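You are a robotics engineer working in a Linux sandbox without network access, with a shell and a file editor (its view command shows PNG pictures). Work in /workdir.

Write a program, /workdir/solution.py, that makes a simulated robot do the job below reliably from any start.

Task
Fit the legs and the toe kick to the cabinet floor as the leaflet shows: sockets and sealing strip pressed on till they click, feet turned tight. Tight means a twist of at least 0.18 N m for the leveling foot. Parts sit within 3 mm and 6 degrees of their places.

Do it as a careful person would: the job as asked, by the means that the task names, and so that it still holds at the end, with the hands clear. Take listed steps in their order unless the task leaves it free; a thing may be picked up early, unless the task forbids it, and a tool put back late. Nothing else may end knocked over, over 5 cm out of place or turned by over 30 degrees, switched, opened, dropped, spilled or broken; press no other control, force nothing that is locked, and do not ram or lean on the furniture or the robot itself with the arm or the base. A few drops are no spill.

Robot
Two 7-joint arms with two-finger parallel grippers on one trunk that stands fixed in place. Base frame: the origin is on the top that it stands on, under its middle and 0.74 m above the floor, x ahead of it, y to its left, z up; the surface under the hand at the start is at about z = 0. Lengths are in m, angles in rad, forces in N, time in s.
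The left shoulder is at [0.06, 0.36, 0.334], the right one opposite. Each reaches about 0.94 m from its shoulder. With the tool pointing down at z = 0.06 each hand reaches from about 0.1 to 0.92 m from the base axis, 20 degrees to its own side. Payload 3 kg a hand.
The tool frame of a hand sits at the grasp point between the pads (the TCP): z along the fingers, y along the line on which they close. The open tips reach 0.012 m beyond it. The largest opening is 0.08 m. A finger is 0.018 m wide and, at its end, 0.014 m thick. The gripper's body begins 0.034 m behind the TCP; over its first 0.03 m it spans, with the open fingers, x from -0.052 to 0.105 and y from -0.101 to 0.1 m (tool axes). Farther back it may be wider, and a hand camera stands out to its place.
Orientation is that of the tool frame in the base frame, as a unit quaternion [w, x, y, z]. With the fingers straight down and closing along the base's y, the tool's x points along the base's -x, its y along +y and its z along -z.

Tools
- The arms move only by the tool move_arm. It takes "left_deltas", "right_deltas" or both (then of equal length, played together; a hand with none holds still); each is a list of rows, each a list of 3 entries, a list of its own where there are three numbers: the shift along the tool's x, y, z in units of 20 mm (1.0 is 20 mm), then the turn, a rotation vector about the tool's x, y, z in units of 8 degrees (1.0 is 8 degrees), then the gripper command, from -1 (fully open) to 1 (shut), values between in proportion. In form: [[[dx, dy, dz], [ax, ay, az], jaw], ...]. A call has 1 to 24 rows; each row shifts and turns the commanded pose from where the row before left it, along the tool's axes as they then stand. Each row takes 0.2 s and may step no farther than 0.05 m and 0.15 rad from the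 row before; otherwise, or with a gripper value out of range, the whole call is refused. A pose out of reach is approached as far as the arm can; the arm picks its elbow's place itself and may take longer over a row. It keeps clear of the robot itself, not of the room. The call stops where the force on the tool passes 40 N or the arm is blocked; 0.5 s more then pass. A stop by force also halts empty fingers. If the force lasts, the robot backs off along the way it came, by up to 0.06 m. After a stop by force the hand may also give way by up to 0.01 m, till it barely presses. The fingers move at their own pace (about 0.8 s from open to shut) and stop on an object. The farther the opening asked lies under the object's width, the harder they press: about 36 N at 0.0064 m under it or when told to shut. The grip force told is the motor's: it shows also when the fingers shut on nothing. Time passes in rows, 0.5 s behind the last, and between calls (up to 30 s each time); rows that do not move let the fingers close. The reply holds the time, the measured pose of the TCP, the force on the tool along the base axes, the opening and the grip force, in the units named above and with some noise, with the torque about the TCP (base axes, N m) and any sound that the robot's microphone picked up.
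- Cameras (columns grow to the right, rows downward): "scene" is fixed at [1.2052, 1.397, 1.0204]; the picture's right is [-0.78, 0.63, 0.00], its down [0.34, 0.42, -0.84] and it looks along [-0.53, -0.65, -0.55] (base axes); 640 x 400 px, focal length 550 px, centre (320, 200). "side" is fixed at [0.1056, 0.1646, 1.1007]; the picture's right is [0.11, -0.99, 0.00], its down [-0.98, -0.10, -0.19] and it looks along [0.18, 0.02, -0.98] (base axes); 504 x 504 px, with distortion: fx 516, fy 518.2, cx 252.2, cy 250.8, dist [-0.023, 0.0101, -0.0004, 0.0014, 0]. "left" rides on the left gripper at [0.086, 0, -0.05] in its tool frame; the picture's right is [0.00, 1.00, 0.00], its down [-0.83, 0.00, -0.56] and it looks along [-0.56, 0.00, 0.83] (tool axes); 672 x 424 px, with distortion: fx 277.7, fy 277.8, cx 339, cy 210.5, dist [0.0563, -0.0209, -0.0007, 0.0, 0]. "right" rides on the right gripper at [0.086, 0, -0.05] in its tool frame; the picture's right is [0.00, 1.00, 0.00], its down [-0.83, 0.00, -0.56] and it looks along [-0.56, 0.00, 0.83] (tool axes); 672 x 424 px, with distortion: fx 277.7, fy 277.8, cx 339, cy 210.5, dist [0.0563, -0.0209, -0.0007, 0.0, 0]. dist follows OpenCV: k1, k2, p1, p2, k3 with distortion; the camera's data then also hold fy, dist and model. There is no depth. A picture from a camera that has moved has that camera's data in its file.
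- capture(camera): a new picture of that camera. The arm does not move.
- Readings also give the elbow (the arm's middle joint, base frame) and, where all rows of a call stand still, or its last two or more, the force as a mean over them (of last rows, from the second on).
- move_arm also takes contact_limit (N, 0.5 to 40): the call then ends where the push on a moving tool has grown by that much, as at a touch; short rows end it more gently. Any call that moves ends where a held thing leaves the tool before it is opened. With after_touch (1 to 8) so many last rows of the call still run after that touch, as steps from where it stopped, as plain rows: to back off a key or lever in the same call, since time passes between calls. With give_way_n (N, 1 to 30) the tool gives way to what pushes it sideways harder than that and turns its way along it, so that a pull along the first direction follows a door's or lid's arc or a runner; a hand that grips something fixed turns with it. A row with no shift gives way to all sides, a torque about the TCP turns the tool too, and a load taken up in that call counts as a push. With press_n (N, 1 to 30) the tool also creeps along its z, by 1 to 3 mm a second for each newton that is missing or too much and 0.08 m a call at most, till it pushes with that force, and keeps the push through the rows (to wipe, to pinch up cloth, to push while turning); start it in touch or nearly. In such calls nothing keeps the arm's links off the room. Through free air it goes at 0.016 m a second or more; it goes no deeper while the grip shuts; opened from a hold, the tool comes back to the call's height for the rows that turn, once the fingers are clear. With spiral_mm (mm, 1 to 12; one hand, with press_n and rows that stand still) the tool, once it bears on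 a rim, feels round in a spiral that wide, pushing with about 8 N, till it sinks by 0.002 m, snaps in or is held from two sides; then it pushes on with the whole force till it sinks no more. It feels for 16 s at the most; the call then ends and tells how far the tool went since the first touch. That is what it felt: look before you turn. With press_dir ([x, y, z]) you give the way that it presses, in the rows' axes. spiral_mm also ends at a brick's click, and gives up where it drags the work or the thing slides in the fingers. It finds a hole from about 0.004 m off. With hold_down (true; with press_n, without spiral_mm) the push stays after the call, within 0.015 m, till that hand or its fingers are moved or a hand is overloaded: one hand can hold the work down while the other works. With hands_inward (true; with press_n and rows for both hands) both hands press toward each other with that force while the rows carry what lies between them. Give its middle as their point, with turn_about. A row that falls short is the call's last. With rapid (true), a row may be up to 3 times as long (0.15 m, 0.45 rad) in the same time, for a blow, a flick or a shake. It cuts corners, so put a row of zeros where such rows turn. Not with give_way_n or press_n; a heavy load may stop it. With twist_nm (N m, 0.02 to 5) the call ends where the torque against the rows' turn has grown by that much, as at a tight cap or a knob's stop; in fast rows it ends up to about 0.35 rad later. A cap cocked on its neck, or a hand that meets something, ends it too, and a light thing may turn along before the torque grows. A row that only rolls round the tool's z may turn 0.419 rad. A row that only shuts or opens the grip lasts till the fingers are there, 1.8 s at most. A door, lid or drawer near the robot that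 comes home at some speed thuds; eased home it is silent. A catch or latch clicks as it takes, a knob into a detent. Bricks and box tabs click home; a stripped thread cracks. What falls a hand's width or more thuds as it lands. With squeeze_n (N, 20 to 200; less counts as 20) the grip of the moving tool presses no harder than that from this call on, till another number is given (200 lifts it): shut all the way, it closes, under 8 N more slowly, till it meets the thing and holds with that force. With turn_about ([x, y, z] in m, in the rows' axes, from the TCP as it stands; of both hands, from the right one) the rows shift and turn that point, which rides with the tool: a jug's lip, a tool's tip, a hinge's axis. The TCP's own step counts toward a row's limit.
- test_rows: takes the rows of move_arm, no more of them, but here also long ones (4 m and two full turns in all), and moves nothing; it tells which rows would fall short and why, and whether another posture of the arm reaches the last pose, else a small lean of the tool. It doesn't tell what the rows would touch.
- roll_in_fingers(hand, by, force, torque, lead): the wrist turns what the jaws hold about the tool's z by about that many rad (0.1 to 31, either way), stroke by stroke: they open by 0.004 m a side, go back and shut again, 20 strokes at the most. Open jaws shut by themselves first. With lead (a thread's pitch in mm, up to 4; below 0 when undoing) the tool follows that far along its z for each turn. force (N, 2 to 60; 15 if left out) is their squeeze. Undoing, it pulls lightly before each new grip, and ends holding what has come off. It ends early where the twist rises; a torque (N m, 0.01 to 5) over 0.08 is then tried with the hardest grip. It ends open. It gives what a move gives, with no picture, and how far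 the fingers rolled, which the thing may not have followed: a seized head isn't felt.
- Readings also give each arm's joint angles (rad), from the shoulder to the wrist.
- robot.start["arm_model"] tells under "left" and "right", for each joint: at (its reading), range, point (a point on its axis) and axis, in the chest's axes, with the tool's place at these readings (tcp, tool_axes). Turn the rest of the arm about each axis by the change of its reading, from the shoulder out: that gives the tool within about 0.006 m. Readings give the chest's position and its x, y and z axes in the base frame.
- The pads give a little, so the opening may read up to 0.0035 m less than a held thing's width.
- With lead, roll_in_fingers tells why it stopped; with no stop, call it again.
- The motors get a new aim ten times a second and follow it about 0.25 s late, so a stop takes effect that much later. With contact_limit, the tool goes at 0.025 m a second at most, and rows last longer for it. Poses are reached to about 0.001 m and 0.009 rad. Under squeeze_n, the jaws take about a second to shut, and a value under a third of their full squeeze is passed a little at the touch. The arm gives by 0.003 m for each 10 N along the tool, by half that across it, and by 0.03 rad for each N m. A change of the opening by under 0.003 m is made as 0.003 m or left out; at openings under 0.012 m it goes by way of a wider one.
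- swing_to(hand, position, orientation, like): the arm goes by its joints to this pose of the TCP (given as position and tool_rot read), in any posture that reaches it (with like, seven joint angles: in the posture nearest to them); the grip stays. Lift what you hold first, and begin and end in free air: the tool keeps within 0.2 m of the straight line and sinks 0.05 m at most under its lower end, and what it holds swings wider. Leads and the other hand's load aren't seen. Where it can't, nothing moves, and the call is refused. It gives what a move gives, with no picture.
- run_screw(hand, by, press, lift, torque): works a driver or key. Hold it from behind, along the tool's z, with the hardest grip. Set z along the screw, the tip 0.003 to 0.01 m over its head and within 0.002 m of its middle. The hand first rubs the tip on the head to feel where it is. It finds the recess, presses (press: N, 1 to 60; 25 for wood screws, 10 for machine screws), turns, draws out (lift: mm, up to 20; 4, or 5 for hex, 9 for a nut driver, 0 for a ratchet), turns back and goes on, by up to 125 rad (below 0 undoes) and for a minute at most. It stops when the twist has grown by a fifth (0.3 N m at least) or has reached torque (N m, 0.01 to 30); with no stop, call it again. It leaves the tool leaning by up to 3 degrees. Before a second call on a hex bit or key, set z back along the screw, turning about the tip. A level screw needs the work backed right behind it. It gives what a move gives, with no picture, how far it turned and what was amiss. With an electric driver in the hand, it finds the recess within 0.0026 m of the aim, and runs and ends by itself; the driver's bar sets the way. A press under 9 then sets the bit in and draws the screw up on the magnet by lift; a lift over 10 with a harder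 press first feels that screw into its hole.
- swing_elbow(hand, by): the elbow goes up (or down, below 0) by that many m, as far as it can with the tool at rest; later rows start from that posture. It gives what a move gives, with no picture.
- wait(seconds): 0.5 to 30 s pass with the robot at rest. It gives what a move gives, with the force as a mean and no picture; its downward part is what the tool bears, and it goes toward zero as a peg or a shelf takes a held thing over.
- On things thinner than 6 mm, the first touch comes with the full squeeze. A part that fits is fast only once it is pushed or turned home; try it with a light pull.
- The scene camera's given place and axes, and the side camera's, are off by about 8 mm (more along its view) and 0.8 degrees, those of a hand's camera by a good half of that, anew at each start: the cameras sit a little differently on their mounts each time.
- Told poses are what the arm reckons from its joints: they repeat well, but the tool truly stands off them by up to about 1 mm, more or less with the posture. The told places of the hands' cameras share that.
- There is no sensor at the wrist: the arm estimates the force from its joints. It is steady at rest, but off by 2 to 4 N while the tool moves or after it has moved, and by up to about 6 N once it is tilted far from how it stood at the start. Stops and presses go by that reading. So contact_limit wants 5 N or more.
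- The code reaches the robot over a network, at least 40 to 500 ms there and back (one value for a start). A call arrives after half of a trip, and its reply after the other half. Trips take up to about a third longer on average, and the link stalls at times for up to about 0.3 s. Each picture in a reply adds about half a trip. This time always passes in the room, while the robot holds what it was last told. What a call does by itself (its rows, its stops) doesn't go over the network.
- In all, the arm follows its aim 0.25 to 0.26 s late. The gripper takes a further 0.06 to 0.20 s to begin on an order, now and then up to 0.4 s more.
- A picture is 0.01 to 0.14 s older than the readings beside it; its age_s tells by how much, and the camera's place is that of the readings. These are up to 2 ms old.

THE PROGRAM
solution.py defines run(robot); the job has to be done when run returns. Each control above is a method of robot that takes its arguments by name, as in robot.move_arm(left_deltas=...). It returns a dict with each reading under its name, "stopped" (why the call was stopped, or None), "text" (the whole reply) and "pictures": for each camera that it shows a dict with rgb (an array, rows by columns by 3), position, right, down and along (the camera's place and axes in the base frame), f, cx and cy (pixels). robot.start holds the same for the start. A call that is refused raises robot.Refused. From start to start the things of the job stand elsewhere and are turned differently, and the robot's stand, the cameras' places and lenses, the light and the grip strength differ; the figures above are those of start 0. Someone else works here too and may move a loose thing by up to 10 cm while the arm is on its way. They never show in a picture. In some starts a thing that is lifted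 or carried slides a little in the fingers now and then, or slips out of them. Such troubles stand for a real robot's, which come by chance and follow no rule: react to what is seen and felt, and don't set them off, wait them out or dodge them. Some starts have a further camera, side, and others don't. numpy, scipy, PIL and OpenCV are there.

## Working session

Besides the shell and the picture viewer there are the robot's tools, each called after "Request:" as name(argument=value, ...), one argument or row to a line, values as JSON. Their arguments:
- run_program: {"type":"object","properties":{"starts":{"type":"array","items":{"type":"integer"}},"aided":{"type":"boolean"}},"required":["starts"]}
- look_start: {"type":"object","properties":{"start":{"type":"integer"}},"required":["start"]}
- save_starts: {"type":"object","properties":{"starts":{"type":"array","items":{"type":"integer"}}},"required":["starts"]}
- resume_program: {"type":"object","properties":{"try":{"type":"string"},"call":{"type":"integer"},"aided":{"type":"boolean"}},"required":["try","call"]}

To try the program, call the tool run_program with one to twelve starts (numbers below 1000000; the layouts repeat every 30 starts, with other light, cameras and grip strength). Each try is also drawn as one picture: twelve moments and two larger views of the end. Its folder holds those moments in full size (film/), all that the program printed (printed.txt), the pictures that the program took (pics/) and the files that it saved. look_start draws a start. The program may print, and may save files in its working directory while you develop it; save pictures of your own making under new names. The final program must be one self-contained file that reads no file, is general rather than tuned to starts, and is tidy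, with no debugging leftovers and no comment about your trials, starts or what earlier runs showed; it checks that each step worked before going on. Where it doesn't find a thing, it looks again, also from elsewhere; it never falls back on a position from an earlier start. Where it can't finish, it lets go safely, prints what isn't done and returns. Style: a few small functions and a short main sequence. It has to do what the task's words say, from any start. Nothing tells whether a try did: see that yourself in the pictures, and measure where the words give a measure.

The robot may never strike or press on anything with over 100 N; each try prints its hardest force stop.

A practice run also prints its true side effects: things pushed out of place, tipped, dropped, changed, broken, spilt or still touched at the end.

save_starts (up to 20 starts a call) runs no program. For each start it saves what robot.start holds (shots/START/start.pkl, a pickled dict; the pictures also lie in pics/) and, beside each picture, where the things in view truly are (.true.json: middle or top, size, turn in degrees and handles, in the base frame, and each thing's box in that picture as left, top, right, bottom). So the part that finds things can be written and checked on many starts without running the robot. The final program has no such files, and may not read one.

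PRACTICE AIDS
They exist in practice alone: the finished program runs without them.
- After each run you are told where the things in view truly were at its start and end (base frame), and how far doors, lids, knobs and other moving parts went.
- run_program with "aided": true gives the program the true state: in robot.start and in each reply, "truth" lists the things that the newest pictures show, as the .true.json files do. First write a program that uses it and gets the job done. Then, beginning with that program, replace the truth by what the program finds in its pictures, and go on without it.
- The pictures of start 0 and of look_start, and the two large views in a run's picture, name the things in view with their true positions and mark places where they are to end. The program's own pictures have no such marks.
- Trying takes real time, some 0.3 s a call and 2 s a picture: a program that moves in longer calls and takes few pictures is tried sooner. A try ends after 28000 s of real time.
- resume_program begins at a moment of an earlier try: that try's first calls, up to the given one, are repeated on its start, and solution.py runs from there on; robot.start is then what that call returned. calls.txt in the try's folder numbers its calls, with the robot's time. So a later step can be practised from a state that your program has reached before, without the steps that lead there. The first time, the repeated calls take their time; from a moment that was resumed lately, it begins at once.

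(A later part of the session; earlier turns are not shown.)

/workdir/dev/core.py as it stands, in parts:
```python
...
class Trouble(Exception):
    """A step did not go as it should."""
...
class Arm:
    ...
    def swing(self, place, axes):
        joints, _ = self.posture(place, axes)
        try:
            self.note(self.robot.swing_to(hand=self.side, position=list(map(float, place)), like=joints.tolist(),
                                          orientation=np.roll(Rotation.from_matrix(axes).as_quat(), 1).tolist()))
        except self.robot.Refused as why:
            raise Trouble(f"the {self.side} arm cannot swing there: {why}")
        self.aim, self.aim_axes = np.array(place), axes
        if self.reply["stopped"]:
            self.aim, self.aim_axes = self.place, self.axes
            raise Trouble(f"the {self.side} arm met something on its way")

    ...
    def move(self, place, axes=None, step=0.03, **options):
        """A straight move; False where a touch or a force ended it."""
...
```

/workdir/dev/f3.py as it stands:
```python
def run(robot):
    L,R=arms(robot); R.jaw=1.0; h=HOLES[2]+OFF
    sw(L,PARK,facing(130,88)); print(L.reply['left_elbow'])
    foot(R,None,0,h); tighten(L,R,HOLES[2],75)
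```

Request:
resume_program(
  try="026_start0",
  call=462,
  aided=true,
)

```text
start 0: the program crashed; ended at 742 s after 2 calls; force stops 0; side effects: plinth foot1 is still touched; picture: runs/028_start0/film.png
truly, at the start (base frame, m): leg tube middle [0.26, 0.54, 0.038], turned 0.0 degrees; leg tube middle [0.325, 0.54, 0.038], turned 0.0 degrees; leg tube middle [0.39, 0.54, 0.038], turned 0.0 degrees; leg tube middle [0.455, 0.54, 0.038], turned 0.0 degrees; toe kick clip middle [0.313, 0.615, 0.012], turned -90.0 degrees; toe kick clip middle [0.437, 0.611, 0.012], turned -78.0 degrees; toe kick middle [0.38, -0.146, 0.046], turned -180.0 degrees; vent grille middle [0.597, 0.553, 0.025], turned 0.0 degrees; leg socket middle [0.26, 0.46, 0.023], turned 0.0 degrees; leveling foot middle [0.255, -0.06, 0.022], turned 0.0 degrees; leg socket middle [0.325, 0.46, 0.023], turned 0.0 degrees; leveling foot middle [0.332, -0.06, 0.022], turned 0.0 degrees; leg socket middle [0.39, 0.46, 0.023], turned 0.0 degrees; leveling foot middle [0.409, -0.06, 0.022], turned 0.0 degrees; leg socket middle [0.455, 0.46, 0.023], turned 0.0 degrees; leveling foot middle [0.486, -0.06, 0.022], turned 0.0 degrees
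truly, at the end (base frame, m): leg tube middle [0.263, 0.095, 0.061], turned 111.0 degrees; leg tube middle [0.263, 0.295, 0.061], turned 0.0 degrees; leg tube middle [0.423, 0.095, 0.061], turned 122.0 degrees; leg tube middle [0.423, 0.295, 0.061], turned 154.0 degrees; toe kick clip middle [0.432, 0.095, 0.057], turned -95.0 degrees; toe kick clip middle [0.432, 0.295, 0.057], turned -93.0 degrees; toe kick middle [0.38, -0.146, 0.046], turned -180.0 degrees; vent grille middle [0.597, 0.553, 0.025], turned 0.0 degrees; leg socket middle [0.263, 0.095, 0.026], turned -62.0 degrees; leveling foot middle [0.263, 0.095, 0.1], turned 170.0 degrees; leg socket middle [0.263, 0.295, 0.026], turned -59.0 degrees; leveling foot middle [0.332, -0.06, 0.183], turned 0.0 degrees; leg socket middle [0.423, 0.095, 0.026], turned -62.0 degrees; leveling foot middle [0.423, 0.095, 0.1], turned -178.0 degrees; leg socket middle [0.423, 0.295, 0.026], turned -63.0 degrees; leveling foot middle [0.423, 0.295, 0.1], turned -104.0 degrees
   sw left t741 [-1.1  0.3 -0.3] [-1.211  0.346 -0.264  2.299  0.887  1.941  0.326] [ 0.02  0.   -0.03 -0.    0.    0.01 -0.01]
[0.104, 0.5381, 0.6041]
Traceback (most recent call last):
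  File "solution.py", line 89, in swing
    self.note(self.robot.swing_to(hand=self.side, position=list(map(float, place)), like=joints.tolist(),
              ~~~~~~~~~~~~~~~~~~~^^^^^^^^^^^^^^^^^^^^^^^^^^^^^^^^^^^^^^^^^^^^^^^^^^^^^^^^^^^^^^^^^^^^^^^^
Refused: it found no way there; nothing moved

During handling of the above exception, another exception occurred:

Traceback (most recent call last):
  File "solution.py", line 187, in run
    foot(R,None,0,h); tighten(L,R,HOLES[2],75)
    ~~~~^^^^^^^^^^^^
  File "solution.py", line 159, in foot
    sw(R,at(h,0.19),facing(0,12)); R.move(at(h,0.14)); R.move(at(h,0.125),step=0.003); show(R,'in'); R.grip(0.07); R.move(at(h,0.16)); R.grip(0.026)
    ~~^^^^^^^^^^^^^^^^^^^^^^^^^^^
  File "solution.py", line 155, in sw
    a.swing(p,R); e=a.place-p
    ~~~~~~~^^^^^
  File "solution.py", line 92, in swing
    raise Trouble(f"the {self.side} arm cannot swing there: {why}")
<run_path>.Trouble: the right arm cannot swing there: it found no way there; nothing moved
```

```bash
cd /workdir/dev; python3 - <<'EOF'
s=open('core.py').read()
s=s.replace('''        except self.robot.Refused as why:
            raise Trouble(f"the {self.side} arm cannot swing there: {why}")
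        self.aim, self.aim_axes = np.array(place), axes
''','''            self.aim, self.aim_axes = np.array(place), axes
        except self.robot.Refused:
            print('swing refused',place); self.move(place, axes)
''')
open('core.py','w').write(s)
EOF
cat core.py dbg.py f1.py f3.py > ../solution.py
```

```text
(no output)
```

Request:
resume_program(
  try="026_start0",
  call=462,
  aided=true,
)

```text
start 0: the program crashed; ended at 757 s after 10 calls; force stops 0; side effects: none; picture: runs/029_start0/film.png
truly, at the start (base frame, m): leg tube middle [0.26, 0.54, 0.038], turned 0.0 degrees; leg tube middle [0.325, 0.54, 0.038], turned 0.0 degrees; leg tube middle [0.39, 0.54, 0.038], turned 0.0 degrees; leg tube middle [0.455, 0.54, 0.038], turned 0.0 degrees; toe kick clip middle [0.313, 0.615, 0.012], turned -90.0 degrees; toe kick clip middle [0.437, 0.611, 0.012], turned -78.0 degrees; toe kick middle [0.38, -0.146, 0.046], turned -180.0 degrees; vent grille middle [0.597, 0.553, 0.025], turned 0.0 degrees; leg socket middle [0.26, 0.46, 0.023], turned 0.0 degrees; leveling foot middle [0.255, -0.06, 0.022], turned 0.0 degrees; leg socket middle [0.325, 0.46, 0.023], turned 0.0 degrees; leveling foot middle [0.332, -0.06, 0.022], turned 0.0 degrees; leg socket middle [0.39, 0.46, 0.023], turned 0.0 degrees; leveling foot middle [0.409, -0.06, 0.022], turned 0.0 degrees; leg socket middle [0.455, 0.46, 0.023], turned 0.0 degrees; leveling foot middle [0.486, -0.06, 0.022], turned 0.0 degrees
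truly, at the end (base frame, m): leg tube middle [0.263, 0.095, 0.061], turned 111.0 degrees; leg tube middle [0.263, 0.296, 0.061], turned 0.0 degrees; leg tube middle [0.423, 0.095, 0.061], turned 122.0 degrees; leg tube middle [0.423, 0.295, 0.061], turned 154.0 degrees; toe kick clip middle [0.432, 0.095, 0.057], turned -95.0 degrees; toe kick clip middle [0.432, 0.295, 0.057], turned -93.0 degrees; toe kick middle [0.38, -0.146, 0.046], turned -180.0 degrees; vent grille middle [0.597, 0.553, 0.025], turned 0.0 degrees; leg socket middle [0.263, 0.095, 0.026], turned -62.0 degrees; leveling foot middle [0.263, 0.095, 0.1], turned 170.0 degrees; leg socket middle [0.263, 0.295, 0.026], turned -59.0 degrees; leveling foot middle [0.263, 0.296, 0.112], turned -90.0 degrees; leg socket middle [0.423, 0.095, 0.026], turned -62.0 degrees; leveling foot middle [0.423, 0.095, 0.1], turned -178.0 degrees; leg socket middle [0.423, 0.295, 0.026], turned -63.0 degrees; leveling foot middle [0.423, 0.295, 0.1], turned -104.0 degrees
^^^^^^^^^^^^^^^^^^^^^^^^^^^^^^^^^^^^^^^^^^^^^^^^^^^^^^^
           ~~~~~~~~~~~~^^
Refused: it found no way there; nothing moved

During handling of the above exception, another exception occurred:

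Traceback (most recent call last):
  File "solution.py", line 187, in run
    foot(R,None,0,h); tighten(L,R,HOLES[2],75)
    ~~~~^^^^^^^^^^^^
  File "solution.py", line 161, in foot
    sw(R,at(h,0.16),facing(200))
    ~~^^^^^^^^^^^^^^^^^^^^^^^^^^
  File "solution.py", line 155, in sw
    a.swing(p,R); e=a.place-p
    ~~~~~~~^^^^^
  File "solution.py", line 93, in swing
    print('swing refused',place); self.move(place, axes)
                                  ~~~~~~~~~^^^^^^^^^^^^^
  File "solution.py", line 116, in move
    return all(self.play(rows[i:i + 24], **options) for i in range(0, count, 24))
  File "solution.py", line 116, in <genexpr>
    return all(self.play(rows[i:i + 24], **options) for i in range(0, count, 24))
               ~~~~~~~~~^^^^^^^^^^^^^^^^^^^^^^^^^^^
  File "solution.py", line 106, in play
    raise Trouble(f"the {self.side} arm fell short: "+self.reply["text"])
<run_path>.Trouble: the right arm fell short: clock: 756.4
left_position: [0.2597, 0.6599, 0.2203]
left_tool_rot: [0.293, 0.65, -0.304, 0.631]
left_contact_force: [0.6, 1.2, 0.9]
left_torque: [-0.18, 0.19, 0.01]
left_opening: 0.0703
left_finger_force: 0.1
left_joint angles: [-1.215, 0.346, -0.258, 2.299, 0.888, 1.943, 0.325]
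left_elbow: [0.1039, 0.5378, 0.604]
right_position: [0.2634, 0.2969, 0.1602]
right_tool_rot: [-0.089, 0.413, 0.906, -0.001]
right_contact_force: [-0.5, 2.6, -0.7]
right_torque: [-0.41, 0.0, -0.02]
right_opening: 0.0262
right_finger_force: 0.0
right_joint angles: [0.97, 0.634, 0.312, 1.656, -0.007, 0.864, 2.084]
right_elbow: [0.1811, -0.139, 0.5419]
right hand out of reach, approached as far as the arm can: row 8 (row 8: the arm would meet the other arm; short by 0.0 m and 0.122 rad)
right joints allow a turn about the tool's z of: [0.0, -6.283]
chest position: [0.0001, 0.0, 0.334]
chest axes: [[1.0, 0.0, 0.0], [0.0, 1.0, 0.0], [0.0, 0.0, 1.0]]
stops so far: 2, the hardest at 40 N
```

```bash
cd /workdir; ls; ls dev; cat dev/core.py; echo ------; cat dev/dbg.py; echo ------; cat dev/f1.py; echo ------; cat dev/f3.py; echo -----; cat dev/f2.py
```

```text
dev
pics
runs
shots
solution.py
start0
tools_truth.py
base.py
cal0.pkl
core.py
dbg.py
e1.py
e10.py
e11.py
e12.py
e13.py
e14.py
e15.py
e16.py
e17.py
e18.py
e19.py
e2.py
e3.py
e4.py
e5.py
e6.py
e7.py
e8.py
e9.py
f1.py
f2.py
f3.py
geo.py
kin.py
mont.py
t1.py
t2.py
t3.py
t4.py
t5.py
t6.py
t7.py
t8.py
t9.py
import math

import cv2
import numpy as np
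from scipy.ndimage import gaussian_filter, map_coordinates
from scipy.optimize import least_squares
from scipy.spatial.transform import Rotation

UP = np.array([0.0, 0.0, 1.0])


class Trouble(Exception):
    """A step did not go as it should."""


def spin(vector):
    return cv2.Rodrigues(np.asarray(vector, float))[0]


def turn_of(matrix):
    return Rotation.from_matrix(matrix).as_rotvec()


def heading(degrees):
    return np.array([math.cos(math.radians(degrees)), math.sin(math.radians(degrees)), 0.0])


def facing(yaw, lean=0.0):
    """Tool axes with the fingers down; the wrist leans toward yaw, away from the hand's camera."""
    return spin(UP * math.radians(yaw)) @ spin([0, math.radians(lean), 0]) @ np.diag([-1.0, 1.0, -1.0])


def at(point, z):
    return np.array([point[0], point[1], z])


class Arm:
    def __init__(self, robot, side):
        self.robot, self.side, self.jaw = robot, side, -1.0
        self.model = {key: np.array(value) for key, value in robot.start["arm_model"][side].items()}
        self.note(robot.start)
        self.aim, self.aim_axes = self.place, self.axes

    def note(self, reply):
        def reading(name):
            return np.array(reply[f"{self.side}_{name}"], float)
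        self.place, self.joints = reading("position"), reading("joint angles")
        self.axes = Rotation.from_quat(np.roll(reading("tool_rot"), -1)).as_matrix()
        self.force, self.torque, self.opening = reading("contact_force"), reading("torque"), float(reading("opening"))
        self.chest = np.array(reply["chest position"])
        self.reply = reply
        return reply

    def forward(self, joints):
        """The tool's place and axes at these joint angles, and how each joint moves the tool."""
        axes, shift, lines, points = np.eye(3), self.chest, [], []
        for axis, point, angle in zip(self.model["axis"], self.model["point"], joints - self.model["at"]):
            lines.append(axes @ axis)
            points.append(axes @ point + shift)
            axes = axes @ spin(axis * angle)
            shift = points[-1] - axes @ point
        place = axes @ self.model["tcp"] + shift
        return place, axes @ self.model["tool_axes"].T, np.c_[np.cross(lines, place - points), 0.2 * np.array(lines)].T

    def posture(self, place, axes):
        """Joint angles for a pose, elbow up, and how far they stay from their ends (below 0: out of reach)."""
        low, high = self.model["range"].T
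        mirror = 1 if self.side == "right" else -1
        bearing = math.atan2(*(place - self.model["point"][0])[1::-1])
        roll = mirror * (bearing - math.atan2(-axes[0, 1], axes[1, 1]))
        easy = np.array([mirror * bearing, 0.3, 0, 2.2, 0, 1, 0])
        found = []
        for wrist, last in ((0, (roll + 3.93) % (2 * math.pi) - 3.93), (1.5, 0), (-1.5, 0)):
            joints = easy + [0, 0, 0, 0, wrist, 0, last]
            for _ in range(25):
                got, got_axes, rates = self.forward(joints)
                crowding = np.clip(joints, low + 0.5, high - 0.5) - joints
                pull = np.array([1, 0, 1, 0, 0.3, 0, 0]) / 1000
                miss = np.r_[place - got, 0.2 * turn_of(axes @ got_axes.T), pull * (easy - joints), 0.004 * crowding]
                step = np.linalg.lstsq(np.r_[rates, np.diag(pull), np.diag(0.004 * (crowding != 0) + 0.001)], miss, rcond=None)[0]
                joints = np.clip(joints + step / max(1, abs(step).max() / 0.4), low, high)
            room = np.minimum(joints - low, high - joints).min()
            found.append((miss @ miss, joints, room if np.linalg.norm(miss[:6]) < 0.001 else -1))
        return min(found, key=lambda option: option[0])[1:]

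    def swing(self, place, axes):
        joints, _ = self.posture(place, axes)
        try:
            self.note(self.robot.swing_to(hand=self.side, position=list(map(float, place)), like=joints.tolist(),
                                          orientation=np.roll(Rotation.from_matrix(axes).as_quat(), 1).tolist()))
            self.aim, self.aim_axes = np.array(place), axes
        except self.robot.Refused:
            print('swing refused',place); self.move(place, axes)
        if self.reply["stopped"]:
            self.aim, self.aim_axes = self.place, self.axes
            raise Trouble(f"the {self.side} arm met something on its way")

    def play(self, rows, **options):
        self.note(self.robot.move_arm(**{f"{self.side}_deltas": rows}, **options))
        for shift, turn, _ in rows:
            self.aim = self.aim + self.aim_axes @ shift * 0.02
            self.aim_axes = self.aim_axes @ spin(np.radians(8) * np.array(turn))
        if self.reply["stopped"] or "press_n" in options or "out of reach" in self.reply["text"]:
            self.aim, self.aim_axes = self.place, self.axes
        if "out of reach" in self.reply["text"]:
            raise Trouble(f"the {self.side} arm fell short: "+self.reply["text"])
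        return not self.reply["stopped"]

    def move(self, place, axes=None, step=0.03, **options):
        """A straight move; False where a touch or a force ended it."""
        turn = turn_of(self.aim_axes.T @ (self.aim_axes if axes is None else axes))
        shift = self.aim_axes.T @ (place - self.aim)
        count = max(1, math.ceil(np.linalg.norm(shift) / step), math.ceil(np.linalg.norm(turn) / 0.13))
        rows = [[(spin(-turn * i / count) @ shift / count / 0.02).tolist(), (turn / count / np.radians(8)).tolist(), self.jaw]
                for i in range(count)]
        return all(self.play(rows[i:i + 24], **options) for i in range(0, count, 24))

    def grip(self, width):
        self.jaw = 1 - width / 0.04
        self.move(self.aim)
        return self.opening

    def roll(self, degrees, **options):
        count = math.ceil(abs(degrees) / 20)
        return self.play([[[0, 0, 0], [0, 0, degrees / count / 8], self.jaw]] * count, **options)
------
import pickle
np.set_printoptions(precision=3,suppress=True,linewidth=200)
HOLES=np.array([[0.4232,0.2952,0],[0.4232,0.0952,0],[0.2632,0.2952,0],[0.2632,0.0952,0]])
OFF=np.array([0.0003,0.0012,0])
def show(a,tag):
    extra=[l[:150] for l in a.reply['text'].split('\n') if not l.startswith(('left_','right_','chest','clock','left joints','right joints','stops so far'))]
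    print(tag,'t%d'%a.reply['clock'],'p',np.round(a.place*1000,1),'e',np.round((a.place-a.aim)*1000,1),'f',a.force,'tq',a.torque,'o',a.opening,extra or '')
def snap(a,name,cam=None):
    cam=cam or a.side; r=a.robot.capture(camera=cam); pic=dict(r['pictures'][cam]); pic.update(tp=a.place,tR=a.axes,truth=r.get('truth'),o=a.opening)
    pickle.dump(pic,open(name+'.pkl','wb')); return pic
def things(a,name,cam='side'):
    return [t for t in a.robot.capture(camera=cam)['truth'] if t['name']==name]
def truth(a,*names,cam='side'):
    T=a.robot.capture(camera=cam)['truth']
    for n in names: print('    ',n,[(t['centre'],t['yaw'],t['tilt'],t['foot_top_z']) for t in T if t['name']==n])
def rel(R,h,cam='side'):
    r=R.robot.capture(camera=cam); o={}
    for n in ('leveling foot','leg tube','toe kick clip','leg socket'):
        o[n]=sorted([t for t in r['truth'] if t['name']==n] or [dict(centre=[0,0],yaw=0,tilt=-1,foot_top_z=0)],key=lambda t:np.linalg.norm(np.array(t['centre'])[:2]-h[:2]))[0]
    f,t,c,s=o.values()
    print('  rel',(f['yaw']-t['yaw'])%360,'ft',f['yaw'],f['foot_top_z'],'tu',t['yaw'],t['tilt'],'cl',c['yaw'],'so',s['yaw'],s['tilt'],'|',np.round(R.place*1000,1),R.force,R.torque)
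def arms(robot):
    st=robot.start
    if 'arm_model' not in st or 'left_position' not in st:
        S=pickle.loads(MODEL); st.update(robot.wait(seconds=0.5)); st['arm_model']=S
    return Arm(robot,'left'),Arm(robot,'right')
MODEL=b'\x80\x04\x95\xad\x06\x00\x00\x00\x00\x00\x00}\x94(\x8c\x04left\x94}\x94(\x8c\x02at\x94]\x94(G\xbf\xe0y\xd0\xa6v \xefG\xbf\xd4 \xee\x8d\x10\xf5\x1bG?\xa2\x95\xe9\xe1\xb0\x89\xa0G@\x04\xb4)\x9d\x88;\xa3G?\x8c\xf5n\xac\x86\x05hG?\xeb\xc7\xb8\x90\xd5\xa5\xb9G\xbf\xdfi\x1au\xcd\x0b\xb7e\x8c\x05range\x94]\x94(]\x94(G\xc0\x06\xe6\x12\x83\x90B\xd9G@\x06\xe6\x12\x83\x90B\xd9e]\x94(G\xbf\xfb\xa5e\x7f\xb6\x99\x85G?\xfb\xa5e\x7f\xb6\x99\x85e]\x94(G\xc0\x06\xe6\x12\x83\x90B\xd9G@\x06\xe6\x12\x83\x90B\xd9e]\x94(G?\xba\xce\xee\x0f<\xb3\xe5G@\x08K\x82\x7f\xa1\xa0\xcfe]\x94(G\xc0\x06\xe6\x12\x83\x90B\xd9G@\x06\xe6\x12\x83\x90B\xd9e]\x94(G\xbf\xe2nC\xaay\xbb\xaeG@\x08\xfe=\x1c\xc1\x00\xe7e]\x94(G\xc0\r.\x92O"}\x03G@\x00\x9d\x92\xb7\xfe\x08\xafee\x8c\x05point\x94]\x94(]\x94(G?\xae\xb8Q\xeb\x85\x1e\xb8G?\xd7\n=p\xa3\xd7\nG\x00\x00\x00\x00\x00\x00\x00\x00e]\x94(G?\xae\xb8Q\xeb\x85\x1e\xb8G?\xd7\n=p\xa3\xd7\nG\x00\x00\x00\x00\x00\x00\x00\x00e]\x94(G\xbf\x99\xb3\xd0|\x84\xb5\xddG?\xd3\xf6+j\xe7\xd5gG?\xd3;dZ\x1c\xac\x08e]\x94(G?\xa6\xd5\xcf\xaa\xcd\x9e\x84G?\xd6C\xfe\\\x91\xd1NG?\xd4\xdd/\x1a\x9f\xbewe]\x94(G?\xd6s\x81\xd7\xdb\xf4\x88G?\xe0PH\x16\xf0\x06\x8eG?\xc2\x05\xbc\x01\xa3n/e]\x94(G?\xd6s\x81\xd7\xdb\xf4\x88G?\xe0PH\x16\xf0\x06\x8eG?\xc2\x05\xbc\x01\xa3n/e]\x94(G?\xdbj\xe7\xd5f\xcfBG?\xe1\xa3n.\xb1\xc43G?\xa1N;\xcd5\xa8Xee\x8c\x04axis\x94]\x94(]\x94(G\x00\x00\x00\x00\x00\x00\x00\x00G\x00\x00\x00\x00\x00\x00\x00\x00G\xbf\xf0\x00\x00\x00\x00\x00\x00e]\x94(G\xbf\xdf\x85\x1e\xb8Q\xeb\x85G?\xeb\xd9\x7fb\xb6\xae}G\x00\x00\x00\x00\x00\x00\x00\x00e]\x94(G?\xd1:\x92\xa3\x05S&G?\xc3~\x90\xff\x97$tG\xbf\xeen\x97\x8dO\xdf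;e]\x94(G\xbf\xdd\x94\xafO\r\x84MG?\xec_\xd8\xad\xab\x9fVG?\x86\xf0\x06\x8d\xb8\xba\xc7e]\x94(G\xbf\xe5\x8b\xacq\x0c\xb2\x96G\xbf\xd6\xfb~\x90\xff\x97$G?\xe4\xae}Vl\xf4\x1fe]\x94(G\xbf\xde\x17\xc1\xbd\xa5\x11\x9dG?\xec=p\xa3\xd7\n=G?@bM\xd2\xf1\xa9\xfce]\x94(G?3\xa9*0U2aG\xbf:6\xe2\xeb\x1cC-G?\xf0\x00\x00\x00\x00\x00\x00ee\x8c\x06slides\x94]\x94(\x89\x89\x89\x89\x89\x89\x89e\x8c\x03tcp\x94]\x94(G?\xdbj\xe7\xd5f\xcfBG?\xe1\xa3n.\xb1\xc43G\xbf\xb0\xf2{\xb2\xfe\xc5me\x8c\ttool_axes\x94]\x94(]\x94(G\xbf\xf0\x00\x00\x00\x00\x00\x00G?UL\x98_\x06\xf6\x94G?3\xa9*0U2ae]\x94(G?UL\x98_\x06\xf6\x94G?\xf0\x00\x00\x00\x00\x00\x00G?:6\xe2\xeb\x1cC-e]\x94(G\xbf3\xa9*0U2aG?:6\xe2\xeb\x1cC-G\xbf\xf0\x00\x00\x00\x00\x00\x00eeu\x8c\x05right\x94}\x94(h\x03]\x94(G?\xe5\xc2ej\xbd\xe3\xfcG?\xdb\x08\x1c.3\xef\xf2G?\xb3\x08\x9a\x02u%FG?\xf9Fs\x81\xd7\xdb\xf5G\xbf\xa0\xfaX\xf7\x12\x1a\xb5G?\xf2?\x14\x12\x05\xbc\x02G?\xe8f\xa5P\x87\x01\x11eh\x05]\x94(]\x94(G\xc0\x06\xe6\x12\x83\x90B\xd9G@\x06\xe6\x12\x83\x90B\xd9e]\x94(G\xbf\xfb\xa5e\x7f\xb6\x99\x85G?\xfb\xa5e\x7f\xb6\x99\x85e]\x94(G\xc0\x06\xe6\x12\x83\x90B\xd9G@\x06\xe6\x12\x83\x90B\xd9e]\x94(G?\xba\xce\xee\x0f<\xb3\xe5G@\x08K\x82\x7f\xa1\xa0\xcfe]\x94(G\xc0\x06\xe6\x12\x83\x90B\xd9G@\x06\xe6\x12\x83\x90B\xd9e]\x94(G\xbf\xe2nC\xaay\xbb\xaeG@\x08\xfe=\x1c\xc1\x00\xe7e]\x94(G\xc0\r.\x92O"}\x03G@\x00\x9d\x92\xb7\xfe\x08\xafeeh\x0e]\x94(]\x94(G?\xae\xb8Q\xeb\x85\x1e\xb8G\xbf\xd7\n=p\xa3\xd7\nG\x00\x00\x00\x00\x00\x00\x00\x00e]\x94(G?\xae\xb8Q\xeb\x85\x1e\xb8G\xbf\xd7\n=p\xa3\xd7\nG\x00\x00\x00\x00\x00\x00\x00\x00e]\x94(G?\xc4\x91\xd1N;\xcd6G\xbf\xd1\xd4\x95\x18*\x991G?\xd2s\x81\xd7\xdb\xf4\x88e]\x94(G?\xcb\x8b\xacq\x0c\xb2\x96G\xbf\xcd\x01:\x92\xa3\x05SG?\xd0I\xba^5?}e]\x94(G?\xdf\xa7\x86\xc2&\x80\x9dG?\xa2n\x97\x8dO\xdf;G?\xc5\xae\xe61\xf8\xa0\x90e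]\x94(G?\xdf\xa7\x86\xc2&\x80\x9dG?\xa2n\x97\x8dO\xdf;G?\xc5\xae\xe61\xf8\xa0\x90e]\x94(G?\xe1\xdd\x97\xf6+j\xe8G?\xb8\xc7\xe2\x82@\xb7\x80G?\xb0\x00\x00\x00\x00\x00\x00eeh\x17]\x94(]\x94(G\x00\x00\x00\x00\x00\x00\x00\x00G\x00\x00\x00\x00\x00\x00\x00\x00G?\xf0\x00\x00\x00\x00\x00\x00e]\x94(G\xbf\xe4\x1f!-w1\x90G?\xe8\xe2\x19e+\xd3\xc3G\x00\x00\x00\x00\x00\x00\x00\x00e]\x94(G?\xd4e\x94\xafO\r\x84G?\xd0\x7f\xcb\x92:)\xc7G?\xed/\xecV\xd5\xcf\xabe]\x94(G\xbf\xe5\xc0\x1a6\xe2\xeb\x1cG?\xe7s\xea\xb3g\xa0\xf9G?\x9f!-w1\x8f\xc5e]\x94(G?\xe5\x0c\xb2\x95\xe9\xe1\xb1G?\xe4\x13\xa9*0U2G\xbf\xda\xac\xd9\xe8>B[e]\x94(G\xbf\xe6\x15L\x98_\x06\xf7G?\xe7(\x8c\xe7\x03\xaf\xb8G?*6\xe2\xeb\x1cC-e]\x94(G?*6\xe2\xeb\x1cC-G?@bM\xd2\xf1\xa9\xfcG\xbf\xf0\x00\x00\x00\x00\x00\x00eeh ]\x94(\x89\x89\x89\x89\x89\x89\x89eh"]\x94(G?\xe1\xdd\x97\xf6+j\xe8G?\xb8\xcep:\xfb~\x91G\xbf\xa3333333eh$]\x94(]\x94(G\xbf\xf0\x00\x00\x00\x00\x00\x00G?PbM\xd2\xf1\xa9\xfcG\xbf*6\xe2\xeb\x1cC-e]\x94(G?PbM\xd2\xf1\xa9\xfcG?\xf0\x00\x00\x00\x00\x00\x00G?@bM\xd2\xf1\xa9\xfce]\x94(G?*6\xe2\xeb\x1cC-G?@bM\xd2\xf1\xa9\xfcG\xbf\xf0\x00\x00\x00\x00\x00\x00eeuu.'
------
PARK=np.array([0.26,0.66,0.22])
def sw(a,p,R):
    a.swing(p,R); e=a.place-p
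    print('   sw',a.side,'t%.0f'%a.reply['clock'],np.round(e*1000,1),a.joints,np.round(a.joints-a.posture(p,R)[0],2))
def foot(R,x,yaw,h):
    if x: p=np.array([x,-0.06,0.038])+OFF; D=facing(yaw,12); R.grip(0.064); sw(R,at(p,0.2),D); R.move(at(p,0.07)); R.move(p,step=0.01); R.grip(0); show(R,'grip'); R.move(at(p,0.2),step=0.02)
    sw(R,at(h,0.19),facing(0,12)); R.move(at(h,0.14)); R.move(at(h,0.125),step=0.003); show(R,'in'); R.grip(0.07); R.move(at(h,0.16)); R.grip(0.026)
    z=0.142
    sw(R,at(h,0.16),facing(200))
    for k in range(8):
        R.move(at(h,z+0.008)); R.move(at(h,z-0.003),step=0.004)
        R.roll(220,press_n=12)
        done=R.place[2]<0.132 and z-R.place[2]<0.001; z=R.place[2]
        R.move(R.aim+0.015*UP); R.aim,R.aim_axes=R.place,R.axes
        if done: rel(R,h); break
        R.roll(-220); R.move(at(h,z+0.01),facing(200))
def tighten(L,R,hl,yaw):
    h=hl+OFF; d=heading(yaw); H=facing(yaw,88); t=at(hl,0.08)+0.003*d
    T=lambda a: facing(yaw+a,-15)
    R.grip(0.07); R.move(at(h,0.19)); sw(R,at(h,0.19)-0.06*d,T(20))
    L.grip(0.07); L.move(at(t,0.2)+0.03*d,H); print(L.joints); L.move(t+0.012*d); L.move(t,step=0.004); L.grip(0); show(L,'hold')
    R.move(at(h,0.14)-0.006*d); R.move(at(h,0.115),step=0.01); R.grip(0); show(R,'top'); rel(R,h); t0=R.reply['left_torque'][2]
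    for a in range(12,-30,-8):
        R.move(R.aim,T(a)); tq=t0-R.reply['left_torque'][2]; print('   tq %.2f'%tq,end=''); rel(R,h)
        if tq>0.45: break
    R.grip(0.07); L.grip(0.07); R.move(at(h,0.14)-0.006*d); R.move(at(h,0.19)-0.06*d); print(R.joints); L.move(t+0.012*d); L.move(at(t,0.2)+0.03*d); L.move(PARK,facing(130,88)); sw(L,PARK,facing(130,88)); rel(R,h)
def run(robot):
    L,R=arms(robot)
    L.move(at(L.aim,0.28)); sw(L,PARK,facing(130,88))
    for x,yaw,k,hy in ((0.409,90,1,112),(0.255,90,3,68),(0.486,48,0,112),(0.332,90,2,75)):
        print('LEG',k); foot(R,x,yaw,HOLES[k]+OFF); tighten(L,R,HOLES[k],hy)
------
def run(robot):
    L,R=arms(robot); R.jaw=1.0; h=HOLES[2]+OFF
    sw(L,PARK,facing(130,88)); print(L.reply['left_elbow'])
    foot(R,None,0,h); tighten(L,R,HOLES[2],75)
-----
def test(a,p,R):
    rows=[[(a.axes.T@(p-a.place)/0.02).tolist(),(turn_of(a.axes.T@R)/np.radians(8)).tolist(),a.jaw]]
    return a.robot.test_rows(**{a.side+'_deltas':rows})
def run(robot):
    L,R=arms(robot); R.jaw=1.0
    h=HOLES[2]+OFF
    print(L.reply['left_elbow'])
    for y,l in ((150,12),(90,12),(0,12),(-40,12),(200,12),(240,12)):
        r=test(R,at(h,0.19),facing(y,l)); print(y,l,r['text'][:400])
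    print(r.keys())
```

```bash
cd /workdir; cat dev/geo.py; echo ------; cat dev/t2.py; echo -----; cat dev/mont.py; ls runs; ls shots/0 shots/0/pics; nproc; free -g
```

```text
import numpy as np, cv2, pickle
from scipy.spatial.transform import Rotation as Rot
from scipy.optimize import least_squares
from scipy.ndimage import map_coordinates, gaussian_filter
def load(f): return pickle.load(open(f,'rb'))
def pose(pic, c=np.zeros(6)):
    R=np.array([pic['right'],pic['down'],pic['along']]).T
    R=Rot.from_matrix(R).as_matrix()
    return np.array(pic['position'])+R@c[:3], R@Rot.from_rotvec(c[3:]).as_matrix()
def K(pic): return np.array([[pic['f'],0,pic['cx']],[0,pic.get('fy',pic['f']),pic['cy']],[0,0,1.]])
def proj(pic,P,c=np.zeros(6)):
    p,R=pose(pic,c); q=(np.asarray(P,float)-p)@R
    x,y=q[...,0]/q[...,2],q[...,1]/q[...,2]; k1,k2,p1,p2,k3=pic.get('dist',np.zeros(5)); r2=x*x+y*y
    g=1+k1*r2+k2*r2**2+k3*r2**3
    return np.stack([pic['f']*(x*g+2*p1*x*y+p2*(r2+2*x*x))+pic['cx'],pic.get('fy',pic['f'])*(y*g+p1*(r2+2*y*y)+2*p2*x*y)+pic['cy']],-1)
def ray(pic,uv,c=np.zeros(6)):
    p,R=pose(pic,c); n=cv2.undistortPoints(np.array(uv,float).reshape(-1,1,2),K(pic),np.array(pic.get('dist',np.zeros(5)),float)).reshape(-1,2)
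    return p,np.c_[n,np.ones(len(n))]@R.T
def plane(pic,origin,u,v,w,h,res,c=np.zeros(6)):
    a,b=np.meshgrid(np.arange(int(round(w/res)))*res,np.arange(int(round(h/res)))*res)
    uv=proj(pic,np.array(origin)+a[...,None]*np.array(u)+b[...,None]*np.array(v),c).astype(np.float32)
    return cv2.remap(pic['rgb'],uv[...,0],uv[...,1],cv2.INTER_CUBIC)
def gray(pic):
    if 'g' not in pic: pic['g']=gaussian_filter(pic['rgb'].astype(np.float32).mean(2),0.6)
    return pic['g']
def edges(pic,P,N,pol,c,rng):
    uv=proj(pic,P,c); T=np.cross([0,0,1],N) if N.shape[-1]==3 else None
    t=proj(pic,P+1e-4*T,c)-uv; n=np.stack([-t[:,1],t[:,0]],-1); n/=np.linalg.norm(n,axis=1)[:,None]
    n*=np.sign(((proj(pic,P+1e-4*N,c)-uv)*n).sum(1))[:,None]
    s=np.arange(-rng,rng+.01,.25); q=uv[:,None]+s[:,None]*n[:,None]
    v=map_coordinates(gray(pic),[q[...,1],q[...,0]],order=3,mode='nearest')
    g=np.gradient(v,axis=1)*4; g=g*pol if pol else abs(g)
    k=np.clip(g.argmax(1),1,len(s)-2); i=np.arange(len(k)); a,b,d=g[i,k-1],g[i,k],g[i,k+1]
    off=s[k]+.25*np.clip((a-d)/(2*(a-2*b+d)-1e-9),-1,1)
    return uv+off[:,None]*n,n,b
def circ(r,n=24):
    a=np.arange(n)*2*np.pi/n; N=np.c_[np.cos(a),np.sin(a),0*a]; return N*r,N
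def gridview(pic,c,origin,u,v,w,h,res,step=0.01,gamma=0.7):
    im=plane(pic,origin,u,v,w,h,res,c); im=np.ascontiguousarray((255*(im/255.)**gamma).astype(np.uint8))
    o=np.array(origin,float); a0=o@np.array(u); b0=o@np.array(v)
    for a in np.arange(np.ceil(a0/step-1e-6)*step,a0+w,step):
        x=int(round((a-a0)/res)); cv2.putText(im,'%d'%round(abs(a)*1000),(x+2,10),0,0.35,(255,255,0),1)
        for b in np.arange(np.ceil(b0/step-1e-6)*step,b0+h,step):
            y=int(round((b-b0)/res)); cv2.drawMarker(im,(x,y),(255,0,0),cv2.MARKER_CROSS,5,1)
    for b in np.arange(np.ceil(b0/step-1e-6)*step,b0+h,step):
        y=int(round((b-b0)/res)); cv2.putText(im,'%d'%round(abs(b)*1000),(0,y-2),0,0.35,(0,255,255),1)
    return im
def sheet(ims,cols,out='/tmp/a.png'):
    h=max(i.shape[0] for i in ims)+4; w=max(i.shape[1] for i in ims)+4
    M=np.zeros((h*((len(ims)+cols-1)//cols),w*cols,3),np.uint8)
    for k,i in enumerate(ims): M[h*(k//cols):h*(k//cols)+i.shape[0],w*(k%cols):w*(k%cols)+i.shape[1]]=i
    cv2.imwrite(out,M[:,:,::-1])
------
from geo import *
import sys
pic=load('../runs/005_start0/left0.pkl')
im=plane(pic,[0.2,0.0,0.018],[0,1,0],[1,0,0],0.4,0.35,0.001).mean(2)
m=(im<0.55*np.median(im)).astype(np.uint8); n,l,st,ce=cv2.connectedComponentsWithStats(m)
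H=np.array([[0.2+ce[i][1]/1000,ce[i][0]/1000,0.018] for i in range(n) if 100<st[i][4]<260 and abs(st[i][2]-st[i][3])<3]); print(H)
cal={}
for s in ('left','right'):
    pics=[load(f'../runs/005_start0/{s}{i}.pkl') for i in range(9)]
    x=np.r_[np.zeros(6),H[:,:2].ravel(),0.018,0.0075]
    for rng in (9,5,3,2):
        obs=[]
        for i,pic in enumerate(pics):
            for k in range(4):
                P,N=circ(x[15]); h=np.r_[x[6+2*k:8+2*k],x[14]]
                u=proj(pic,h,x[:6])
                if not(10<u[0]<660 and 10<u[1]<290): continue
                q,n,b=edges(pic,P+h,N,1,x[:6],rng); obs.append((i,k,q,n,N))
        def res(x):
            return np.concatenate([((proj(pics[i],N*x[15]+np.r_[x[6+2*k:8+2*k],x[14]],x[:6])-q)*n).sum(1) for i,k,q,n,N in obs])
        sol=least_squares(res,x,loss='soft_l1',f_scale=0.3,x_scale=1e-3); x=sol.x
    print(s,np.round(x*1000,2),'rms',np.sqrt(np.mean(sol.fun**2)),len(obs))
    r=sol.fun.reshape(len(obs),-1)
    for i in range(9): print(i,[np.round(2*(r[j][:,None]*o[3]).mean(0),2).tolist() for j,o in enumerate(obs) if o[0]==i])
    cal[s]=x[:6]
pickle.dump(cal,open('cal0.pkl','wb'))
-----
import sys,pickle,numpy as np,cv2
def load(f):
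    if f.endswith('.pkl'): return pickle.load(open(f,'rb'))['rgb']
    return cv2.imread(f)[:,:,::-1]
if __name__=='__main__':
    out,cols,sc=sys.argv[1],int(sys.argv[2]),float(sys.argv[3])
    ims=[]
    for f in sys.argv[4:]:
        crop=None
        if ':' in f: f,c=f.split(':'); crop=list(map(int,c.split(',')))
        im=load(f)
        if crop: im=im[crop[1]:crop[3],crop[0]:crop[2]]
        g=float(__import__('os').environ.get('G',1))
        im=(255*(im/255.)**g).astype(np.uint8)
        im=cv2.resize(im,None,fx=sc,fy=sc,interpolation=cv2.INTER_CUBIC if sc>1 else cv2.INTER_AREA)
        im=np.ascontiguousarray(im); cv2.putText(im,f.split('/')[-1][:-4],(3,14),0,0.5,(255,255,0),1); ims.append(im)
    h=max(i.shape[0] for i in ims); w=max(i.shape[1] for i in ims)
    M=np.zeros((h*((len(ims)+cols-1)//cols),w*cols,3),np.uint8)
    for k,i in enumerate(ims): M[h*(k//cols):h*(k//cols)+i.shape[0],w*(k%cols):w*(k%cols)+i.shape[1]]=i
    cv2.imwrite(out,M[:,:,::-1])
003_start0
004_start0
005_start0
006_start0
007_start0
008_start0
009_start0
010_start0
011_start0
012_start0
013_start0
014_start0
015_start0
016_start0
017_start0
018_start0
019_start0
020_start0
021_start0
022_start0
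023_start0
024_start0
025_start0
026_start0
027_start0
028_start0
029_start0
shots/0:
pics
start.pkl

shots/0/pics:
000_left.json
000_left.png
000_left.true.json
000_right.json
000_right.png
000_right.true.json
000_scene.json
000_scene.png
000_scene.true.json
000_side.json
000_side.png
000_side.true.json
2
               total        used        free      shared  buff/cache   available
Mem:               3           0           3           0           0           3
Swap:              0           0           0
```

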